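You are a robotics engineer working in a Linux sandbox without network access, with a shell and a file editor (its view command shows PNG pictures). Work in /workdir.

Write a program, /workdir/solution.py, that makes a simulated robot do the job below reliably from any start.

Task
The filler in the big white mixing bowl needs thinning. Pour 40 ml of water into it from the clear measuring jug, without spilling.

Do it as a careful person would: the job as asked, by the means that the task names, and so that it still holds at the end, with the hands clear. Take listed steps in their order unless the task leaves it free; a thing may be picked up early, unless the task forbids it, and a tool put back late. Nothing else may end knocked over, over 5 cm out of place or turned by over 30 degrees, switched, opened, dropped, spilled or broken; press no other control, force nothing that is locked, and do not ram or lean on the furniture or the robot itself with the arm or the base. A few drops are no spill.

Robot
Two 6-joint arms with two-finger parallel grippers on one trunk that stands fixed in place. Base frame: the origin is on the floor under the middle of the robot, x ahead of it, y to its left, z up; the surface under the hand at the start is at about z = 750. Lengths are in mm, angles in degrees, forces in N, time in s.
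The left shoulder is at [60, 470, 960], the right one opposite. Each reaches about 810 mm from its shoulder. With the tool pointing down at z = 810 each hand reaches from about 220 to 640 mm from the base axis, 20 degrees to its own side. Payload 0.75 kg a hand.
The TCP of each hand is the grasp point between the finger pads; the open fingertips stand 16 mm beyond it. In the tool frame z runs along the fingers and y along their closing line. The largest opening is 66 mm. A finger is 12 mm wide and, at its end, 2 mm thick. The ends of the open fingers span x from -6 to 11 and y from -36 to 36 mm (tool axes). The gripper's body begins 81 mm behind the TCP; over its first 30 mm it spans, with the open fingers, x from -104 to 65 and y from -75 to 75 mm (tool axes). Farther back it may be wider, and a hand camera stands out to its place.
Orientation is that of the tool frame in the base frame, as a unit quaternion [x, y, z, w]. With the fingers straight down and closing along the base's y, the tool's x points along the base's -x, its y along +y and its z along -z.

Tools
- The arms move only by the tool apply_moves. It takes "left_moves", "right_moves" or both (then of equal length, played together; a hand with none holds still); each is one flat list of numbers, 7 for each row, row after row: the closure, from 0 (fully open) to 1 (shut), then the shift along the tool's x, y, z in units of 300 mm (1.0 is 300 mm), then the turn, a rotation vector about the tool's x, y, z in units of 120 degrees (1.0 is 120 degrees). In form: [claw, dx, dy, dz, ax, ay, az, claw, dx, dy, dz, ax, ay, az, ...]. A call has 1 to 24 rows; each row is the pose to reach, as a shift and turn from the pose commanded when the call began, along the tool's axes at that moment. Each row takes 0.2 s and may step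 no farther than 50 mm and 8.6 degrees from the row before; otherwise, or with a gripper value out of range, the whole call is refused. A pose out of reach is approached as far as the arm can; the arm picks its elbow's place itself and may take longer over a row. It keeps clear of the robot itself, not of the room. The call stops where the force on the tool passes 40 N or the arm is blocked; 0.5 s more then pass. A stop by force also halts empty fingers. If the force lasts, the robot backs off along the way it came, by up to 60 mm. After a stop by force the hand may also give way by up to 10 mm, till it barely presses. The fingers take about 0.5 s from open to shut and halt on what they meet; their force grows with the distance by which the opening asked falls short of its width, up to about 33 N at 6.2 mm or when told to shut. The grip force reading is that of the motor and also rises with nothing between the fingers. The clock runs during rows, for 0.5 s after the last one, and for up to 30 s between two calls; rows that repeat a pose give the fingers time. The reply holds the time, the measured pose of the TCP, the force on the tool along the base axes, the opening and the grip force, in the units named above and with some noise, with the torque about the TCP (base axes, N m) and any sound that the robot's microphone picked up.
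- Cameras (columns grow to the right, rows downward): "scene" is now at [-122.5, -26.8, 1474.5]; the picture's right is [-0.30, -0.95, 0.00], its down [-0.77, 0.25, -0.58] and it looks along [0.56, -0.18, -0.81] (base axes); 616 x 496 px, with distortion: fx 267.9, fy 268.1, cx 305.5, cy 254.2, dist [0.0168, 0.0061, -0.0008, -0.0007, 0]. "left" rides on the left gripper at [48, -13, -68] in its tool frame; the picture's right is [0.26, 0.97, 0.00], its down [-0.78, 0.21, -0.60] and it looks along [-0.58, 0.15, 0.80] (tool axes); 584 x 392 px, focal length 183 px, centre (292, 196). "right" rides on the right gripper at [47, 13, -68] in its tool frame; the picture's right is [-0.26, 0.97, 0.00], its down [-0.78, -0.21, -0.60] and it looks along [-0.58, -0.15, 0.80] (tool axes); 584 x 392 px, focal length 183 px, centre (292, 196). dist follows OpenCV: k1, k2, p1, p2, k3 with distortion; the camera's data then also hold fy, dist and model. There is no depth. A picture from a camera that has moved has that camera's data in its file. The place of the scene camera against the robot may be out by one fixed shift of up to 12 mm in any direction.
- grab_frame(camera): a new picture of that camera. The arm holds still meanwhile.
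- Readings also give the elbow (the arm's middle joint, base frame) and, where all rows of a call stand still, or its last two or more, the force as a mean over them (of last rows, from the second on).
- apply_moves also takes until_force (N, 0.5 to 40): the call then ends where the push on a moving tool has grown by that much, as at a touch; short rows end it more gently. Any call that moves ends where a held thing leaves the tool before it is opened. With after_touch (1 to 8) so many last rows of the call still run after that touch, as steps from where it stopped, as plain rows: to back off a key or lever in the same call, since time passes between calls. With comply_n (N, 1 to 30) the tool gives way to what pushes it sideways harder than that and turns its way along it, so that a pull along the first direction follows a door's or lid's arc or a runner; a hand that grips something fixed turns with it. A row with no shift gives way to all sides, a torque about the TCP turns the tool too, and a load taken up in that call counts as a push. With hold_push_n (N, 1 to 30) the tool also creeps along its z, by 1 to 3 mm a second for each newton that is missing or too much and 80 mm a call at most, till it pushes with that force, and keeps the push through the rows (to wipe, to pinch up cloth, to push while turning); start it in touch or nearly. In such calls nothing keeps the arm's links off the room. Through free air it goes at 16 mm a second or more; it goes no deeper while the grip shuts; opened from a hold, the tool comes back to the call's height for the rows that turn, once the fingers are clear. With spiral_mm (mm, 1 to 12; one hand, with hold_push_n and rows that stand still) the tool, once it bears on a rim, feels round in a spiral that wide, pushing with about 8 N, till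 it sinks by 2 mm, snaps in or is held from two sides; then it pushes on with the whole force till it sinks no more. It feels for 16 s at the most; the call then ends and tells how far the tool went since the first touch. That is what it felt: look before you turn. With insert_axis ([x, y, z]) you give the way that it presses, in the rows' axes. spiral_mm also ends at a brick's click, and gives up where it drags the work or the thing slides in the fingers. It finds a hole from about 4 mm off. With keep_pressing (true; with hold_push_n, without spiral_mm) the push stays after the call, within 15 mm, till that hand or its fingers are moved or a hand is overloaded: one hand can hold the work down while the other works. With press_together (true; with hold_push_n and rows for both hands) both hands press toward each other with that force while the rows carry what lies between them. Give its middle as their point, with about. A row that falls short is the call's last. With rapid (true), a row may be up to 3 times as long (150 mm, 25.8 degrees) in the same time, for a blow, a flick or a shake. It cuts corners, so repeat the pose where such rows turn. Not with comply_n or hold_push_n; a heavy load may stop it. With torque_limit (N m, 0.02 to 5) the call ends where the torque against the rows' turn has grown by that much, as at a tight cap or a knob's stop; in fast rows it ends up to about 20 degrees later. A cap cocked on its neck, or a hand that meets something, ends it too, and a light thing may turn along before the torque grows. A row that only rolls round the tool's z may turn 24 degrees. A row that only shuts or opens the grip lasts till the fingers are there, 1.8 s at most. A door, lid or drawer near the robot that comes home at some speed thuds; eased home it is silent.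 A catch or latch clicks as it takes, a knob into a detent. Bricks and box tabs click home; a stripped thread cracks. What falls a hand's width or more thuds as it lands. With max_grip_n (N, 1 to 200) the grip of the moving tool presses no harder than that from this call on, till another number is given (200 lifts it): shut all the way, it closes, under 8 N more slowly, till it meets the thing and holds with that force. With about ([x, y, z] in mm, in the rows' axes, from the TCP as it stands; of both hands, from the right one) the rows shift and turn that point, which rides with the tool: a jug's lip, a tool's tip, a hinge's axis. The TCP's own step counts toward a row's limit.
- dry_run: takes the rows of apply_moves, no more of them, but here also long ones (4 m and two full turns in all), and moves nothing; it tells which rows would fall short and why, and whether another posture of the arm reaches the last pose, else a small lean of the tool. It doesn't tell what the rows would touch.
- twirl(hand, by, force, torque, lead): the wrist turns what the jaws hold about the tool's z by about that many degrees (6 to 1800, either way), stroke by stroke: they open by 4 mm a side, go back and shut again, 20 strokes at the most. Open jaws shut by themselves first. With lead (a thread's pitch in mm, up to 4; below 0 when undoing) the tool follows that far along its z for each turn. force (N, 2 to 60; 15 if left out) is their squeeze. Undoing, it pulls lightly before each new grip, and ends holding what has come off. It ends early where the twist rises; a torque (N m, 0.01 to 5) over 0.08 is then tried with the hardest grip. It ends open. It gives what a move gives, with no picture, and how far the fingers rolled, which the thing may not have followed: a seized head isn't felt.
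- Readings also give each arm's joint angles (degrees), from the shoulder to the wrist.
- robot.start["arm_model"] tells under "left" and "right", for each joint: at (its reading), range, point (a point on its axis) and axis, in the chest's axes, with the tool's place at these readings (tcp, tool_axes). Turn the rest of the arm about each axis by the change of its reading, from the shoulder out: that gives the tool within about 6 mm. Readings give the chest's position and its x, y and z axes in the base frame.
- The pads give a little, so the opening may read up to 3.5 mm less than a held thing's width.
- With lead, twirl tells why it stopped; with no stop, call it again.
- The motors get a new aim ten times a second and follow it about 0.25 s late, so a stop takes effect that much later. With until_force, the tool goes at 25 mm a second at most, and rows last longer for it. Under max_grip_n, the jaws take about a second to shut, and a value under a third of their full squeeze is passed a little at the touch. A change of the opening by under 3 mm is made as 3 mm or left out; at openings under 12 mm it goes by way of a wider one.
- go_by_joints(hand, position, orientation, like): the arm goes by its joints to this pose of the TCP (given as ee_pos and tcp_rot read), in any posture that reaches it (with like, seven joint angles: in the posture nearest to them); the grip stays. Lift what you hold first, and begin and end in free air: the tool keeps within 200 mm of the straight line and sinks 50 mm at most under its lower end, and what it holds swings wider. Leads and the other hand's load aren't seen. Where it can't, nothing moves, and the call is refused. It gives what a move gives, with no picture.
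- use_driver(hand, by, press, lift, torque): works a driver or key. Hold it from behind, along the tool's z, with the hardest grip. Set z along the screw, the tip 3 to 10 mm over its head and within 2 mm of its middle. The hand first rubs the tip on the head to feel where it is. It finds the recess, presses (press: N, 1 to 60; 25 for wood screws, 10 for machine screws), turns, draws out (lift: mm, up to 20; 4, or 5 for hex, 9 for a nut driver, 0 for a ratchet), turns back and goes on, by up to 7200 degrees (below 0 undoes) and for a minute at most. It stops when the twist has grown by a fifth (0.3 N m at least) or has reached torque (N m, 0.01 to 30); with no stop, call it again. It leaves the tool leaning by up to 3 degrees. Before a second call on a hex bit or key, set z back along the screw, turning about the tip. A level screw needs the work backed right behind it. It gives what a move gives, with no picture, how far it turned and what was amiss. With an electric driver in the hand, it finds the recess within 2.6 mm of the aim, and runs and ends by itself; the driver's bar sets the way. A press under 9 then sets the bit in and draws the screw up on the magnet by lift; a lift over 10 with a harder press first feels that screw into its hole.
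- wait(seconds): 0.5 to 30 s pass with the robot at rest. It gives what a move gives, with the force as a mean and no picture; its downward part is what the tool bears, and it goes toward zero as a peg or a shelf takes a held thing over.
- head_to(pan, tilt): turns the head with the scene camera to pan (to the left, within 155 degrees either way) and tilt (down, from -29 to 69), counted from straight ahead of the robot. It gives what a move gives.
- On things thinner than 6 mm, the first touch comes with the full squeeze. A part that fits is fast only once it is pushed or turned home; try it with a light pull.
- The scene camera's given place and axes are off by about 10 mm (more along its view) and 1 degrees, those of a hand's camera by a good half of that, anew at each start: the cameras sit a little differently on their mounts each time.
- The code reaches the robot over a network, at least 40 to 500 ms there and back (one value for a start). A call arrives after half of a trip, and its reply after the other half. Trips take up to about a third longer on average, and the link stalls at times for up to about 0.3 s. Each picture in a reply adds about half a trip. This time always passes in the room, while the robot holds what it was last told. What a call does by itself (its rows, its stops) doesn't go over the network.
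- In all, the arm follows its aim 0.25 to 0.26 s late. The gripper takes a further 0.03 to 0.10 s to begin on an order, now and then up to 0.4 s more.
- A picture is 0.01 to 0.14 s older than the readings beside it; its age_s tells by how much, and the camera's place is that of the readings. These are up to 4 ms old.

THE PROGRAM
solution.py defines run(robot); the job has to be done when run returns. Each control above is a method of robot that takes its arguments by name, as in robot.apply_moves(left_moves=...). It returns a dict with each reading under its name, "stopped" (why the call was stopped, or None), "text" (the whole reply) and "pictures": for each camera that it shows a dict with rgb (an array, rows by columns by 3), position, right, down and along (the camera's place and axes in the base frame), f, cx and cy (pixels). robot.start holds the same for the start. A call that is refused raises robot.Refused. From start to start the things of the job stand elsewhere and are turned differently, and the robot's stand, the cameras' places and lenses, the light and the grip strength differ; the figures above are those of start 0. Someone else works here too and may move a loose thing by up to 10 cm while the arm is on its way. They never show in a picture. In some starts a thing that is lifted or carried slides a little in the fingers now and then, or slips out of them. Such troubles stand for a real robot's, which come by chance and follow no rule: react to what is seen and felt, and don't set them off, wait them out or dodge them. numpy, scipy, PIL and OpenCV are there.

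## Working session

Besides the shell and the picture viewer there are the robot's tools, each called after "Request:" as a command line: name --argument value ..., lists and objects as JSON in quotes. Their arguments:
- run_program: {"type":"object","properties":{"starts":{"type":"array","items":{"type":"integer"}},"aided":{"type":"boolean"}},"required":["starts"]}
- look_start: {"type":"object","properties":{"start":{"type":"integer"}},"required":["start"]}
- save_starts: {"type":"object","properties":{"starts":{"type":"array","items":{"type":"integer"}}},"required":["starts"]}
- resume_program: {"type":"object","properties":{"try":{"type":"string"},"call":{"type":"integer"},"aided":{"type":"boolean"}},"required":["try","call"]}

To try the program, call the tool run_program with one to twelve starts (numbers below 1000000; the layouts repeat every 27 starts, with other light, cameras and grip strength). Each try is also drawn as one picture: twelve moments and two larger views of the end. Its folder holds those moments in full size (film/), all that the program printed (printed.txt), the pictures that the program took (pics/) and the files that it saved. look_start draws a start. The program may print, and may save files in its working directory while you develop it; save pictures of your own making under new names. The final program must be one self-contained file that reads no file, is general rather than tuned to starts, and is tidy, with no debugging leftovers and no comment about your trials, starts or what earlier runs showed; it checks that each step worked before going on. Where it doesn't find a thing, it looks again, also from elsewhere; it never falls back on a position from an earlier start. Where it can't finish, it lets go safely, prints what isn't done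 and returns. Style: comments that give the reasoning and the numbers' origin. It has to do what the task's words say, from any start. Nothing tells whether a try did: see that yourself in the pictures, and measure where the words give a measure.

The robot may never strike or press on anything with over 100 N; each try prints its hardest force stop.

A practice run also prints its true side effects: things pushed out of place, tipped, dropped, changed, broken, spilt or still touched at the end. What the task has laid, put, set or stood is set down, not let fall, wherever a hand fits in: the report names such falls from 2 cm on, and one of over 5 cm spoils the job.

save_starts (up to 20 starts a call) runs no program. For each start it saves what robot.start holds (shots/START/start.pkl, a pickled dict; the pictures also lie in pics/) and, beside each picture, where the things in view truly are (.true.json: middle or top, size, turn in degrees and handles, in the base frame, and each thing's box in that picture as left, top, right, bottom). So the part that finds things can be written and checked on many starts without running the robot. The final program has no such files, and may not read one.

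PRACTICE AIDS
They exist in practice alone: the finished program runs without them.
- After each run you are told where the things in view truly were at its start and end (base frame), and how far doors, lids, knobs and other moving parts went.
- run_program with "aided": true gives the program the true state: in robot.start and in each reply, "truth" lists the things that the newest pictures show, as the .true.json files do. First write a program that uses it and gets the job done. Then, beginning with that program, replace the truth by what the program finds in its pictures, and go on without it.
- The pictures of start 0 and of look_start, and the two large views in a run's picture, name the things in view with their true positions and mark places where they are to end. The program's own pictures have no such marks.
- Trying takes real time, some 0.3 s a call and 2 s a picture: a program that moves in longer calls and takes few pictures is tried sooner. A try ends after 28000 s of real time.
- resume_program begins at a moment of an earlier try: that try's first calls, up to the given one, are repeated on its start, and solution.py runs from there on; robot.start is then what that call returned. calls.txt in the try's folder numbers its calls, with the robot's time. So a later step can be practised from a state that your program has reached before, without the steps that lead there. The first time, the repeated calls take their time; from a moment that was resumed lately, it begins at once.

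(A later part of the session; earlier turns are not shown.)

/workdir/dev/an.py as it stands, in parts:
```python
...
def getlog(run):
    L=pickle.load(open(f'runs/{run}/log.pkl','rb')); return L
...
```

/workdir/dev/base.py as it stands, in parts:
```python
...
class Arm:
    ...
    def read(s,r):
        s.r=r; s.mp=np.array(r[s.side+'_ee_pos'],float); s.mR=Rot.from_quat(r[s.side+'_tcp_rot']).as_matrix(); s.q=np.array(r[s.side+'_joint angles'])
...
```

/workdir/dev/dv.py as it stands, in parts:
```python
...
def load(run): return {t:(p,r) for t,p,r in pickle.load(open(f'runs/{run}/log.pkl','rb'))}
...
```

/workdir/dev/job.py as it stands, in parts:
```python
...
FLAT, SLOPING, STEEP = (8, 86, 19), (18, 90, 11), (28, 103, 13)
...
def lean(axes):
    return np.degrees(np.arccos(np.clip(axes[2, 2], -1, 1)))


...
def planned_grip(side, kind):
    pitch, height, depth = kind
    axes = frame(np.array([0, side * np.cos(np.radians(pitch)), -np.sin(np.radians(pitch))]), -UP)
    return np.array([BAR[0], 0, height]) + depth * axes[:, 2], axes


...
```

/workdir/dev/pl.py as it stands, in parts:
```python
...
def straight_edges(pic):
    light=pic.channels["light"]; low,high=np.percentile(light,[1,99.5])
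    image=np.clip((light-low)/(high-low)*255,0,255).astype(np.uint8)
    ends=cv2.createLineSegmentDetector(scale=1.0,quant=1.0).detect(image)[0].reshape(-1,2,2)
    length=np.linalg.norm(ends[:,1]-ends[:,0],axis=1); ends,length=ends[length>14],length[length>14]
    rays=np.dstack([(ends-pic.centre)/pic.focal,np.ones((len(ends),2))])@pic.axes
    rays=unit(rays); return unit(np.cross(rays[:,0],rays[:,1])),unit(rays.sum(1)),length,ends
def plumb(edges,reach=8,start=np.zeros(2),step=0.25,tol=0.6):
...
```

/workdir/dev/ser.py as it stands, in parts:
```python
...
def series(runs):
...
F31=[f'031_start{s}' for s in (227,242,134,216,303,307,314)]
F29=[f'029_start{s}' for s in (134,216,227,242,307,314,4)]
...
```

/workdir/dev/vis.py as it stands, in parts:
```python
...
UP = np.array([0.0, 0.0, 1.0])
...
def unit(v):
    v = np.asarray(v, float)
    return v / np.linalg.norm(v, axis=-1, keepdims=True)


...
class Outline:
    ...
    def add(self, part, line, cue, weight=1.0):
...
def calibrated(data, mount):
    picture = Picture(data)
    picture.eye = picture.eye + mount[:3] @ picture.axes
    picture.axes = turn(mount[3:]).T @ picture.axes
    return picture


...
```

```bash
cd /workdir && cat dev/an.py dev/dv.py dev/paths.py; cat dev/pl2.py; ls runs | tail -30; ls dev
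```

```text
exec(open('dev/dv.py').read())
exec(open('dev/job.py').read())
np.set_printoptions(precision=1)
def getlog(run):
    L=pickle.load(open(f'runs/{run}/log.pkl','rb')); return L
def pdata(L,k):
    d=dict(L['pics'][k][1]); d['rgb']=cv2.imdecode(d['rgb'],-1); return d
def fitpic(L,f):
    pic=Picture(pdata(L,f['pic']),gap=3 if L['pics'][f['pic']][0]=='scene' else 5); pic.eye,pic.axes=f['eye'],f['cam']
    m=object.__new__(globals()[f['kind']]); vars(m).update(f['model']); m.picture=pic; return pic,m
def vol(h): return np.pi*((47.84+10.03*h/145)**3-(47.84+10.03*3.67/145)**3)/(3*10.03/145)/1000
def inhand(L):
    for k,(c,d,i) in enumerate(L['pics']):
        j=truth(i)
        if j and i['right_gripper_width']<20:
            P,R=tool(i); print(k,c[0],round(i['time']),(R.T@(np.array(j['centre'])-P)).round(),j.get('tilt'),j['yaw'],j['foot_top_z'][0],i['right_gripper_width'],end=' | ' if k%2 else '\n')
    print()
def fits(L,where=None):
    for n,f in enumerate(L['fits']):
        if where and f['where'] not in where: continue
        print(n,f['pic'],f['where'],L['pics'][f['pic']][0][0],f['kind'],(f['state']-f['model']['expected']),f['state'][6:].round(2).tolist() if f['kind']=='Jug' else '',round(f['merit']))
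def calls(L,a,b,side='right'):
    for n,(name,w,r) in list(enumerate(L['calls']))[a:b]:
        if name!='grab_frame': print(n+1,name[:5],round(r['time']),np.array(r[side+'_ee_pos']),np.array(r[side+'_joint angles'])[[0,1,3,4,5,6]].round(),np.array(r[side+'_wrist_force']).round(),r[side+'_gripper_width'],(r['stopped'] or '')[:50])
def overlay(L,ns,n=4,size=440,**k):
    show([draw(*fitpic(L,L['fits'][i]),L['fits'][i]['state'],size=size,text=str(i),flip=L['pics'][L['fits'][i]['pic']][0]!='scene',**k) for i in ns],n=n)
def raw(L,ks,n=3):
    show([cv2.putText(cv2.cvtColor(pdata(L,k)['rgb'],cv2.COLOR_RGB2BGR)[::-1,::-1].copy(),str(k),(5,20),0,.7,(0,255,255),2) for k in ks],n=n)
import pickle,sys,time,json,glob
exec(open('dev/vis.py').read())
np.set_printoptions(precision=2, suppress=True, linewidth=170)
from scipy.optimize import least_squares
def load(run): return {t:(p,r) for t,p,r in pickle.load(open(f'runs/{run}/log.pkl','rb'))}
S6=[f'006_start{s}' for s in (1,2,4,7,11,14,15,18,21,23,25,26)]
def tool(i,side='right'): return np.array(i[side+'_ee_pos'],float),Rotation.from_quat(i[side+'_tcp_rot']).as_matrix()
def show(ims,name='dev/m.png',n=3):
    ims=list(ims)
    while len(ims)%n: ims.append(np.zeros_like(ims[0]))
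    cv2.imwrite(name,np.vstack([np.hstack(ims[i:i+n]) for i in range(0,len(ims),n)]))
COL={'bright':(0,0,255),'finger':(0,255,255),'dark':(0,255,255),'line':(0,255,0),'blue':(255,0,255),'tint':(0,128,255),'red':(255,255,0)}
def draw(pic,model,state,size=480,box=None,flip=True,enh=False,text='',dots=True):
    o=model.outline(pic,state); uv,n=normals(pic,model,state,o); H,W=pic.rgb.shape[:2]
    if box is None:
        a=uv[(uv[:,0]>0)&(uv[:,0]<W)&(uv[:,1]>0)&(uv[:,1]<H)]
        if len(a)<2: a=np.array([[0,0],[W,H]])
        c=(a.min(0)+a.max(0))/2; h=(a.max(0)-a.min(0)).max()/2+8
    else: c=np.array(box[:2]); h=box[2]
    s=size/(2*h)*(-1 if flip else 1); M=np.array([[s,0,size/2-s*c[0]],[0,s,size/2-s*c[1]]])
    im=cv2.warpAffine(cv2.cvtColor(pic.rgb,cv2.COLOR_RGB2BGR),M,(size,size),flags=cv2.INTER_CUBIC)
    if enh: im=np.clip(128+2.5*(im.astype(np.float32)-cv2.GaussianBlur(im,(0,0),25)),0,255).astype(np.uint8)
    for q,cue in zip(uv@M[:,:2].T+M[:,2],o.cues):
        if dots and np.abs(q).max()<5000: cv2.circle(im,(int(q[0]*16),int(q[1]*16)),20,COL[cue],-1,cv2.LINE_AA,4)
    cv2.putText(im,text,(4,16),0,0.55,(0,0,255),2)
    return im
def truth(i,name='jug'):
    j=[t for t in i['truth'] or [] if name in t['name']]
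    return j[0] if j else None
def jaxes(spout,tilt=0): return turn(UP*spout)@turn([0,tilt,0])
def jtruth(i):
    j=truth(i); R=jaxes(j['yaw']+180); return np.array(j['centre'])-R@[-11.5,0,72.5],R
def mount(p,i,rng):
    pic=Picture(p); m=Fingers(pic,*tool(i),i['right_gripper_width'])
    return refine(pic,m,search(pic,m,m.expected,m.prior,rng,blurs=(8,8,6,6,4,4,3,3,2,2,1.3,1.3)),(3,2,1,1))[0]
import sys,json,glob,types,numpy as np
sys.path.insert(0,'/workdir'); import solution as S, pickle
from scipy.spatial.transform import Rotation as R
B={}; exec(open('dev/base.py').read(),B)
class Robot:
    def __init__(s,n):
        s.start=pickle.load(open(f'shots/{n}/start.pkl','rb')); s.r={k:v for k,v in s.start.items() if k!='pictures'}; s.tr={'left':[],'right':[]}; s.tag='turn'
    def apply_moves(s,**k):
        for side in('left','right'):
            if side+'_moves' in k:
                Q=R.from_quat(s.r[side+'_tcp_rot']); p=np.array(s.r[side+'_ee_pos'])
                rows=np.reshape(k[side+'_moves'],(-1,7)); d=np.diff(np.vstack([np.zeros(7),rows]),axis=0)
                assert len(rows)<=24 and np.linalg.norm(d[:,1:4],axis=1).max()*300<=50 and np.linalg.norm(d[:,4:],axis=1).max()*120<=8.6,(np.linalg.norm(d[:,1:4],axis=1).max()*300,np.linalg.norm(d[:,4:],axis=1).max()*120)
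                if 'until_force' in k: rows=rows[:-6]
                for row in rows:
                    P=p+Q.apply(row[1:4]*300); q=Q*R.from_rotvec(row[4:]*120,degrees=True); sol=B['ik'](side,P,q.as_matrix()); s.tr[side].append((s.tag,sol[0] if sol else np.full(6,np.nan),P,q.as_matrix()))
                s.r[side+'_ee_pos']=P; s.r[side+'_tcp_rot']=q.as_quat(); s.r[side+'_gripper_width']=max(66*(1-row[0]),4); s.r['time']+=len(rows)*.2+.75
        return dict(s.r,stopped=None)
    def wait(s,seconds): return dict(s.r,stopped=None)
    def head_to(s,**k): pass
class F:
    def __init__(s,pic,model,*a,**k): s.model=model; s.state=model.expected; s.merit=99; s.pose=model.pose(s.state)
S.NOISY=False; S.Fit=F; S.Job.spot_bowl=lambda job,*a:types.SimpleNamespace(state=job.bowl,merit=99); S.Job.picture=lambda s,c: types.SimpleNamespace(eye=np.zeros(3))
S.Job.snap=lambda s:None; S.Job.lead=lambda s,w:2.; S.Job.after=lambda s,p:None; S.Job.touched=lambda s,h:None; S.Job.excess=lambda s:5
def hover(job,place,bs):
    for b in bs: job.right.look_from(*job.right.viewpoint(np.r_[place[:2],820],b,55,290))
for n in range(27):
    T={}
    for f in glob.glob(f'shots/{n}/pics/*.true.json'):
        d=json.load(open(f)); d=d if isinstance(d,list) else d.get('things',d)
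        for t in d: T[t['name']]=t
    j=T['measuring jug']; base=np.array(j['centre'])-11.5*S.level_dir(j['yaw']); base[2]=750
    r=Robot(n); job=S.Job(r); job.bowl=np.r_[T['plastic mixing bowl']['centre'][:2],831]; a=job.right
    job.room=S.Picture(r.start['pictures']['scene'],3); job.room=types.SimpleNamespace(project=lambda p:p[:,:2]*0,channels={"table":np.zeros((9,9),np.float32)})
    job.left.park(); a.park(); hover(job,base,(200,240,280) if len(sys.argv)>1 else (200,)); job.origin=job.place=base; job.spout=S.wrapped(j['yaw']+180); ax=S.jug_axes(job.spout)
    ok=job.suits(base,job.spout,45); side=1 if ax[:, 1] @ (base + ax @ S.BAR - a.shoulder) > 0 else -1
    job.handle(side); print([a[-1] for c,p,a in S.LOG['notes'] if a[0]=='grip'][-1][0],end=' '); place,spout=job.stand; hover(job,place,(285,245,205) if len(sys.argv)>1 else (285,)); job.place,job.spout=place,spout; t1=r.r['time']
    r.tag='gauge'; w=job.gauge(); r.tag='pour'; job.handle(1,lambda:job.pour(w)); hover(job,place,(285,)); t2=r.r['time']; job.finish()
    out=''
    for sd,tag in (('right','turn'),('left','gauge'),('right','pour')):
        q=np.array([t[1] for t in r.tr[sd] if t[0]==tag]); out+=f' {tag} {q[:,2].min():.0f}<j4<{q[:,2].max():.0f} j5<{np.abs(q[:,3]).max():.0f} {q[:,4].min():.0f}<j6<{q[:,4].max():.0f} j7<{np.abs(q[:,5]).max():.0f}'
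    P,Q=job.pour_pose(65); ax=Q@job.grip[1].T; lip=P-ax@job.grip[0]+ax@S.LIP
    pts=np.array([[x,y,z] for x in(-6,11) for y in(-8,8) for z in(16,0)]+[[x,y,z] for x in(-30,30) for y in(-35,35) for z in(-50,)]+[[x,y,-81] for x in(-104,0,65) for y in(-75,0,75)])
    W=np.vstack([t[2]+pts@t[3].T for t in r.tr['left'] if t[0]=='gauge'])-place; clear=np.hypot(np.hypot(W[:,0],W[:,1])-S.radius(W[:,2].clip(0,145)),(W[:,2]-145).clip(0)).min()
    print(n,side,int(ok),base[:2].round(),place[:2].round(),spout,'clr',round(clear),round(np.linalg.norm((lip-job.bowl)[:2])),out,round(t1),round(t2-t1))
exec(open('dev/pl.py').read().split("\nif __"+"name__")[0])
U={s['name']:s for s in pickle.load(open('dev/ups.pkl','rb'))}; D=[]
for s in series(F31+F29[:3]):
    if s['name'] not in U: continue
    for f,g in list(zip(s['frames'],U[s['name']]['frames']))[3:]:
        t0=time.process_time(); e=straight_edges(calibrated(f['data'],s['mount'])); v,C,votes,_,_=plumb([e],16,step=.4); d=v-np.degrees(g['up'][:2]); ax=f['axes']
        D.append((d@unit(np.cross(ax[:,1],UP))[:2],d@unit(ax[:2,1]),votes,time.process_time()-t0))
D=np.array(D); print(len(D),np.abs(D[:,:2]).max(0),np.percentile(D[:,2],[0,5,50]),D[:,3].mean())
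028_start134
028_start2
028_start216
028_start227
028_start242
028_start4
029_start134
029_start216
029_start227
029_start242
029_start303
029_start307
029_start314
029_start4
030_start4
031_start134
031_start216
031_start227
031_start242
031_start303
031_start307
031_start314
031_start4
032_start216
033_start216
034_start216
035_start216
036_start216
037_start216
038_start216
an.py
base.py
bundle.pkl
crop.py
debug.py
dv.py
e1.py
e2.py
e3.py
e4.py
e5.py
e6.py
e7.py
e8.py
f1.py
f2.py
g1.py
g2.py
geo.py
grid0.png
grid1.png
grid2.png
h1.py
h2.py
h3.py
h4.py
h5.py
h6.py
hd.py
hd2.py
hd3.py
hd4.py
held.pkl
i1.py
i2.py
i3.py
job.py
job_018.py
job_019.py
job_027.py
job_029.py
job_old.py
k1.py
m.png
m1.png
m2.png
m3.png
mkres.py
mock.py
mock2.py
mont.py
mont2.py
mt.py
ov.pkl
ov.py
over.pkl
paths.py
pl.py
pl2.py
pre.pkl
r1.py
r2.py
r3.py
r4.py
r5.py
r6.py
res.py
res119.py
ser.py
shape.pkl
sol_031.py
summ.py
t1.py
t2.py
t3.py
t4.py
t5.py
t6.py
t7.py
t8.py
tip.py
tip2.py
ups.pkl
vis.py
vis_019.py
x1.py
x10.py
x2.py
x3.py
x4.py
x5.py
x6.py
x7.py
x8.py
x9.py
y1.py
y2.py
y3.py
z.png
z1.png
zoom.py
```

```bash
cd /workdir && cat > dev/pl2.py <<'EOF'
exec(open('dev/pl.py').read().split("\nif __"+"name__")[0])
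D=[]
for s in series(F31+F29):
    E=[straight_edges(calibrated(f['data'],s['mount'])) for f in s['frames']]
    v0=plumb(E[4:],14,step=.4)[0]; row=[]
    for f,e in list(zip(s['frames'],E))[3:]:
        t0=time.process_time(); v,C,votes,_,_=plumb([e],16,step=.4); d=v-v0; ax=f['axes']
        D.append((d@unit(np.cross(ax[:,1],UP))[:2],d@unit(ax[:2,1]),votes,time.process_time()-t0)); row.append(round(D[-1][0],1))
    print(s['name'],v0,row,round(votes))
D=np.array(D); print(len(D),np.abs(D[:,:2]).max(0),np.percentile(D[:,2],[0,5,50]),D[:,3].mean())
EOF
time python dev/pl2.py
```

```text
031_227:16 [-2.9  0.3] [np.float64(-0.1), np.float64(-0.0), np.float64(-0.1), np.float64(0.1), np.float64(0.0), np.float64(0.1)] 714
031_227:31 [-3.1  0.1] [np.float64(0.0), np.float64(0.0), np.float64(0.1), np.float64(-0.0), np.float64(-0.1), np.float64(0.0)] 635
031_242:16 [-1.2  0.9] [np.float64(0.1), np.float64(-0.0), np.float64(0.1), np.float64(-0.0), np.float64(-0.0), np.float64(0.0)] 1034
031_134:15 [-1.5  0.6] [np.float64(0.1), np.float64(0.0), np.float64(0.0), np.float64(-0.0)] 826
031_134:29 [-1.7  0.6] [np.float64(0.1), np.float64(-0.0), np.float64(-0.0), np.float64(-0.0), np.float64(0.0), np.float64(0.1)] 916
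031_216:15 [ 3.2 -1.9] [np.float64(0.1), np.float64(-0.0), np.float64(-0.1), np.float64(0.0), np.float64(-0.0), np.float64(0.1)] 740
031_216:30 [ 3.4 -1.8] [np.float64(0.0), np.float64(-0.0), np.float64(0.2), np.float64(-0.3), np.float64(0.1), np.float64(-0.0)] 751
031_303:17 [ 7.8 -7.1] [np.float64(0.2), np.float64(0.0), np.float64(0.0), np.float64(0.2), np.float64(-0.1), np.float64(-0.1)] 877
031_303:32 [ 7.8 -7. ] [np.float64(0.2), np.float64(0.1), np.float64(-0.1), np.float64(-0.1), np.float64(-0.1), np.float64(0.0)] 755
031_307:16 [ 2.9 -2.2] [np.float64(-0.1), np.float64(0.1), np.float64(-0.1), np.float64(-0.0), np.float64(-0.1), np.float64(0.1)] 688
031_307:31 [ 2.8 -2.3] [np.float64(0.1), np.float64(0.0), np.float64(-0.1), np.float64(0.1), np.float64(-0.0), np.float64(0.0)] 821
031_314:15 [-0.  -2.2] [np.float64(0.0), np.float64(-0.0), np.float64(-0.1), np.float64(0.0), np.float64(0.1), np.float64(0.0)] 734
031_314:30 [-0.  -2.2] [np.float64(0.1), np.float64(-0.0), np.float64(0.0), np.float64(0.1), np.float64(-0.1), np.float64(0.0)] 715
029_134:16 [-1.6  0.2] [np.float64(-0.1), np.float64(0.0), np.float64(0.0), np.float64(-0.2), np.float64(0.2), np.float64(-0.4)] 219
029_134:38 [-1.4  0.3] [np.float64(-0.3), np.float64(0.2), np.float64(-0.5), np.float64(-0.9), np.float64(0.1)] 346
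029_134:60 [-1.6 -0. ] [np.float64(-0.2), np.float64(0.0), np.float64(-0.0), np.float64(-0.4), np.float64(0.6)] 306
029_216:18 [ 2.6 -2. ] [np.float64(0.1), np.float64(0.1), np.float64(-0.1), np.float64(-0.0), np.float64(-0.3), np.float64(-0.0)] 382
029_216:41 [ 2.8 -2.1] [np.float64(0.1), np.float64(-0.3), np.float64(-0.1), np.float64(-0.7), np.float64(0.3), np.float64(0.3)] 302
029_216:63 [ 2.6 -2. ] [np.float64(0.2), np.float64(-0.1), np.float64(0.1), np.float64(-0.0), np.float64(0.1), np.float64(0.0)] 371
029_227:18 [-1.6  1.1] [np.float64(0.1), np.float64(-0.0), np.float64(0.3), np.float64(0.7), np.float64(-0.0)] 214
029_227:39 [-1.3  0.9] [np.float64(0.2), np.float64(0.6), np.float64(-0.2), np.float64(-0.1), np.float64(0.6), np.float64(-0.6)] 298
029_227:61 [-1.6  0.9] [np.float64(-0.0), np.float64(-0.0), np.float64(0.0), np.float64(0.4), np.float64(0.0)] 242
029_242:17 [-1.2  0.8] [np.float64(0.1), np.float64(0.1), np.float64(0.1), np.float64(-0.4), np.float64(-0.1)] 461
029_242:38 [-1.2  0.8] [np.float64(0.1), np.float64(0.1), np.float64(-0.1), np.float64(0.0), np.float64(-0.5), np.float64(0.1)] 436
029_242:59 [-1.3  0.7] [np.float64(0.0), np.float64(0.0), np.float64(0.1), np.float64(0.0), np.float64(-0.0)] 470
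029_307:18 [ 2.9 -1.8] [np.float64(0.0), np.float64(-0.1), np.float64(-0.1), np.float64(0.0), np.float64(0.1), np.float64(0.1)] 348
029_307:41 [ 2.8 -1.7] [np.float64(-0.0), np.float64(0.1), np.float64(-0.1), np.float64(-0.2), np.float64(0.1), np.float64(-0.0)] 359
029_307:63 [ 2.8 -1.7] [np.float64(-0.1), np.float64(-0.1), np.float64(-0.0), np.float64(0.0), np.float64(-0.2), np.float64(0.3)] 355
029_314:17 [ 0.9 -1.7] [np.float64(0.1), np.float64(0.4), np.float64(0.1), np.float64(-0.1), np.float64(-0.2), np.float64(-0.1)] 328
029_4:18 [-0.2  0.7] [np.float64(-0.1), np.float64(0.1), np.float64(0.1), np.float64(-0.2), np.float64(-0.1), np.float64(-0.1)] 522
029_4:39 [-0.2  1. ] [np.float64(-0.1), np.float64(-0.0), np.float64(0.0), np.float64(-0.1), np.float64(0.1)] 686
029_4:59 [-0.3  0.8] [np.float64(0.1), np.float64(-0.0), np.float64(-0.0), np.float64(0.1), np.float64(-0.1)] 572
182 [0.9 3. ] [213.2 273.8 536.1] 0.005258827307692352
real	0m12.657s
user	0m16.479s
sys	0m0.235s
```

```bash
cd /workdir && python - <<'EOF'
import json,glob
s=set()
for f in glob.glob('shots/*/pics/*right.json')+glob.glob('runs/03*/pics/0*0_right.json'):
    d=json.load(open(f)); s.add((tuple(sorted(d)),str(d.get('dist')),round(d['f'])))
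for x in list(s)[:12]: print(x)
print(len(s))
EOF
cat > dev/pl3.py <<'EOF'
exec(open('dev/pl.py').read().split("\nif __"+"name__")[0])
for s in series(F31):
    E=[straight_edges(calibrated(f['data'],s['mount'])) for f in s['frames']]
    row=[]
    for f,e in list(zip(s['frames'],E)):
        v,C,votes,_,_=plumb([e],16,step=.4); up=unit([*np.radians(v),1]); ax=f['tool']@planned_grip(1,FLAT)[1].T
        t=np.degrees(np.arccos(up@ax[:,2]))+2.74
        row.append(f"{t-lean(ax):.1f}({votes:.0f})")
    print(s['name'],' '.join(row),round(t,1),f['true'],'roll',round(np.degrees(up@ax[:,1]),1))
EOF
python dev/pl3.py
```

```text
(('age_s', 'along', 'cx', 'cy', 'down', 'f', 'position', 'right'), 'None', 183)
1
031_227:16 5.2(721) 5.3(637) 5.3(616) 5.2(593) 5.2(562) 5.2(624) 5.1(658) 5.1(661) 5.1(714) 60.3 60 roll -0.9
031_227:31 5.3(573) 5.2(648) 5.3(612) 5.1(491) 5.1(594) 5.0(707) 5.1(539) 5.2(534) 5.1(635) 59.8 60 roll -0.1
031_242:16 4.4(886) 4.4(837) 4.3(740) 4.2(815) 4.3(749) 4.1(812) 4.2(927) 4.3(987) 4.2(1034) 59.5 59 roll 0.2
031_134:15 4.3(607) 4.3(570) 4.5(650) 4.3(759) 4.3(726) 4.4(756) 4.4(826) 53.2 60 roll -4.2
031_134:29 4.3(833) 4.5(790) 4.4(674) 4.3(740) 4.5(712) 4.5(672) 4.5(674) 4.4(824) 4.4(916) 60.4 60 roll 0.6
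031_216:15 -1.1(553) -1.2(616) -0.9(634) -1.1(514) -0.9(515) -0.9(615) -1.0(606) -0.9(821) -1.1(740) 59.7 60 roll 0.7
031_216:30 -1.1(557) -1.0(627) -1.2(578) -1.2(681) -1.1(722) -1.3(638) -0.8(691) -1.2(801) -1.1(751) 59.9 60 roll 1.1
031_303:17 -7.7(632) -8.0(567) -7.9(726) -7.9(593) -7.7(688) -7.7(753) -7.9(784) -7.6(823) -7.5(877) 62.2 62 roll -0.0
031_303:32 -7.9(597) -7.8(608) -7.8(667) -7.8(623) -7.7(574) -7.5(664) -7.5(810) -7.5(875) -7.7(755) 62.2 62 roll -0.3
031_307:16 -0.9(748) -0.9(664) -0.8(530) -0.8(609) -0.9(605) -0.8(670) -0.8(764) -0.8(762) -0.9(688) 61.9 62 roll 0.5
031_307:31 -0.8(625) -0.9(684) -0.8(583) -0.9(671) -0.9(682) -0.7(732) -0.9(849) -0.8(813) -0.9(821) 61.6 61 roll 0.7
031_314:15 1.3(701) 1.3(605) 1.2(617) 1.3(536) 1.4(444) 1.5(547) 1.4(679) 1.3(630) 1.4(734) 59.5 60 roll 0.1
031_314:30 1.1(618) 1.2(622) 1.4(579) 1.3(536) 1.4(636) 1.4(551) 1.3(639) 1.5(715) 1.4(715) 59.3 59 roll 0.7
```

```bash
cd /workdir && cat > dev/pl4.py <<'EOF'
exec(open('dev/pl.py').read().split("\nif __"+"name__")[0])
for s in series(F31):
    print(s['name'],s['kind'],[f['opening'] for f in s['frames']],[f['true'] for f in s['frames']],round(s['V']),s['got'] and round(s['got'],1),round(s['peak'],1))
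L=getlog('031_start134'); print([(c,p,a[0],a[1:3] if a[0] in('grip','level','touch') else '') for c,p,a in L['notes']])
EOF
python dev/pl4.py; cat dev/y3.py; cat dev/r5.py
```

```text
031_227:16 (8, 86, 19) [3.1, 3.1, 3.1, 3.1, 3.1, 3.1, 3.1, 3.1, 3.1] [40, 41, 43, 45, 47, 50, 53, 57, 60] 239 None 0
031_227:31 (8, 86, 19) [2.6, 2.6, 2.6, 2.6, 2.6, 2.6, 2.6, 2.6, 2.6] [39, 40, 42, 44, 46, 50, 53, 57, 60] 239 None 0
031_242:16 (8, 86, 19) [2.5, 2.5, 2.4, 2.4, 2.4, 2.4, 2.4, 2.4, 2.4] [38, 39, 41, 44, 45, 49, 53, 56, 59] 251 None 0
031_134:15 (8, 86, 19) [9.9, 9.9, 9.9, 9.9, 9.5, 9.5, 9.5] [54, 54, 55, 56, 55, 57, 60] 224 None 0
031_134:29 (8, 86, 19) [3.4, 3.4, 3.4, 3.4, 3.4, 2.7, 2.3, 2.3, 2.3] [39, 41, 42, 44, 46, 51, 54, 58, 60] 224 None 0
031_216:15 (8, 86, 19) [2.2, 2.2, 2.2, 2.2, 2.2, 2.2, 2.2, 2.2, 2.2] [33, 35, 37, 39, 41, 50, 53, 57, 60] 240 None 0
031_216:30 (8, 86, 19) [3.1, 3.1, 3.1, 3.1, 3.1, 3.1, 3.1, 3.1, 3.1] [34, 36, 37, 39, 41, 49, 53, 57, 60] 240 None 0
031_303:17 (8, 86, 19) [2.7, 2.7, 2.7, 2.7, 2.7, 2.4, 2.4, 2.4, 2.4] [31, 33, 35, 36, 38, 53, 55, 60, 62] 184 None 0
031_303:32 (8, 86, 19) [3.1, 2.7, 2.7, 2.7, 2.7, 2.7, 2.7, 2.7, 2.7] [30, 32, 34, 36, 38, 53, 56, 60, 62] 184 None 0
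031_307:16 (8, 86, 19) [2.8, 2.8, 2.8, 2.8, 2.8, 2.8, 2.8, 2.8, 2.8] [36, 37, 39, 41, 43, 51, 56, 59, 62] 201 None 0
031_307:31 (8, 86, 19) [2.3, 2.3, 2.3, 2.3, 1.6, 1.6, 1.6, 1.6, 1.6] [35, 37, 39, 41, 43, 52, 55, 59, 61] 201 None 0
031_314:15 (8, 86, 19) [3.9, 3.9, 3.9, 3.9, 3.9, 3.9, 3.9, 3.9, 3.9] [35, 36, 38, 40, 42, 49, 53, 56, 60] 251 None 0
031_314:30 (8, 86, 19) [3.1, 3.1, 3.1, 3.1, 3.1, 3.1, 3.1, 3.1, 3.1] [34, 36, 38, 40, 42, 50, 53, 56, 59] 251 None 0
[(6, 2, 'stand', ''), (18, 4, 'grip', (-1, 6.1)), (24, 5, 'touch', (np.float64(12.700000000000045),)), (43, 12, 'level', (np.float64(223.61032248959398), np.float64(33.172876813294636))), (43, 12, 'stand', ''), (64, 14, 'grip', (1, 9.9)), (86, 23, 'dip', ''), (94, 24, 'touch', (np.float64(24.899999999999977),)), (101, 26, 'stand', ''), (114, 28, 'grip', (1, 3.8)), (138, 39, 'dip', ''), (144, 40, 'touch', (np.float64(7.099999999999909),))]
exec(open('dev/an.py').read())
S=pickle.load(open('dev/ups.pkl','rb')); rows=[]
for s in S:
    if s['got'] is None: continue
    o=s['frames'][-1]['opening']; fr=[f for f in s['frames'] if abs(f['opening']-o)<.25]
    t=lambda f,up: np.degrees(np.arccos(up@f['axes'][:,2]))
    res=np.mean([f['true']-t(f,f['up']) for f in fr[-6:]]); up=unit(np.mean([f['up'] for f in fr[-3:]],0))
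    last=t(fr[-1],up)+res; ex=last+s['peak']-brim_tilt(s['V']); rows.append((ex,s['got'],s['V'],s['peak'],last-brim_tilt(s['V']),s['name']))
for r in sorted(rows): print('%.2f %.1f V%.0f peak %.1f from %.1f %s'%r)
exec(open('dev/an.py').read())
for r in sys.argv[1:]:
    L=getlog(r); print('==',r); out=''; last=None
    for n,(name,w,c) in enumerate(L['calls']):
        if 'right_gripper_width' not in c: continue
        o=c['right_gripper_width']; ps=[(k,truth(i)) for k,(cam,d,i) in enumerate(L['pics']) if i['call']==n+1]
        if o<20 and (last is None or last>20): out+=f'\n {n+1}: '
        if o<20 and (o!=last or ps): out+=f"{o}@{n+1}"+''.join(f"[p{k} t{j['tilt']}]" for k,j in ps if j)+' '
        if c.get('stopped') and o<20: out+='S ' if 'asked' in c['stopped'] else 'F! '
        last=o
    print(out[1:])
```

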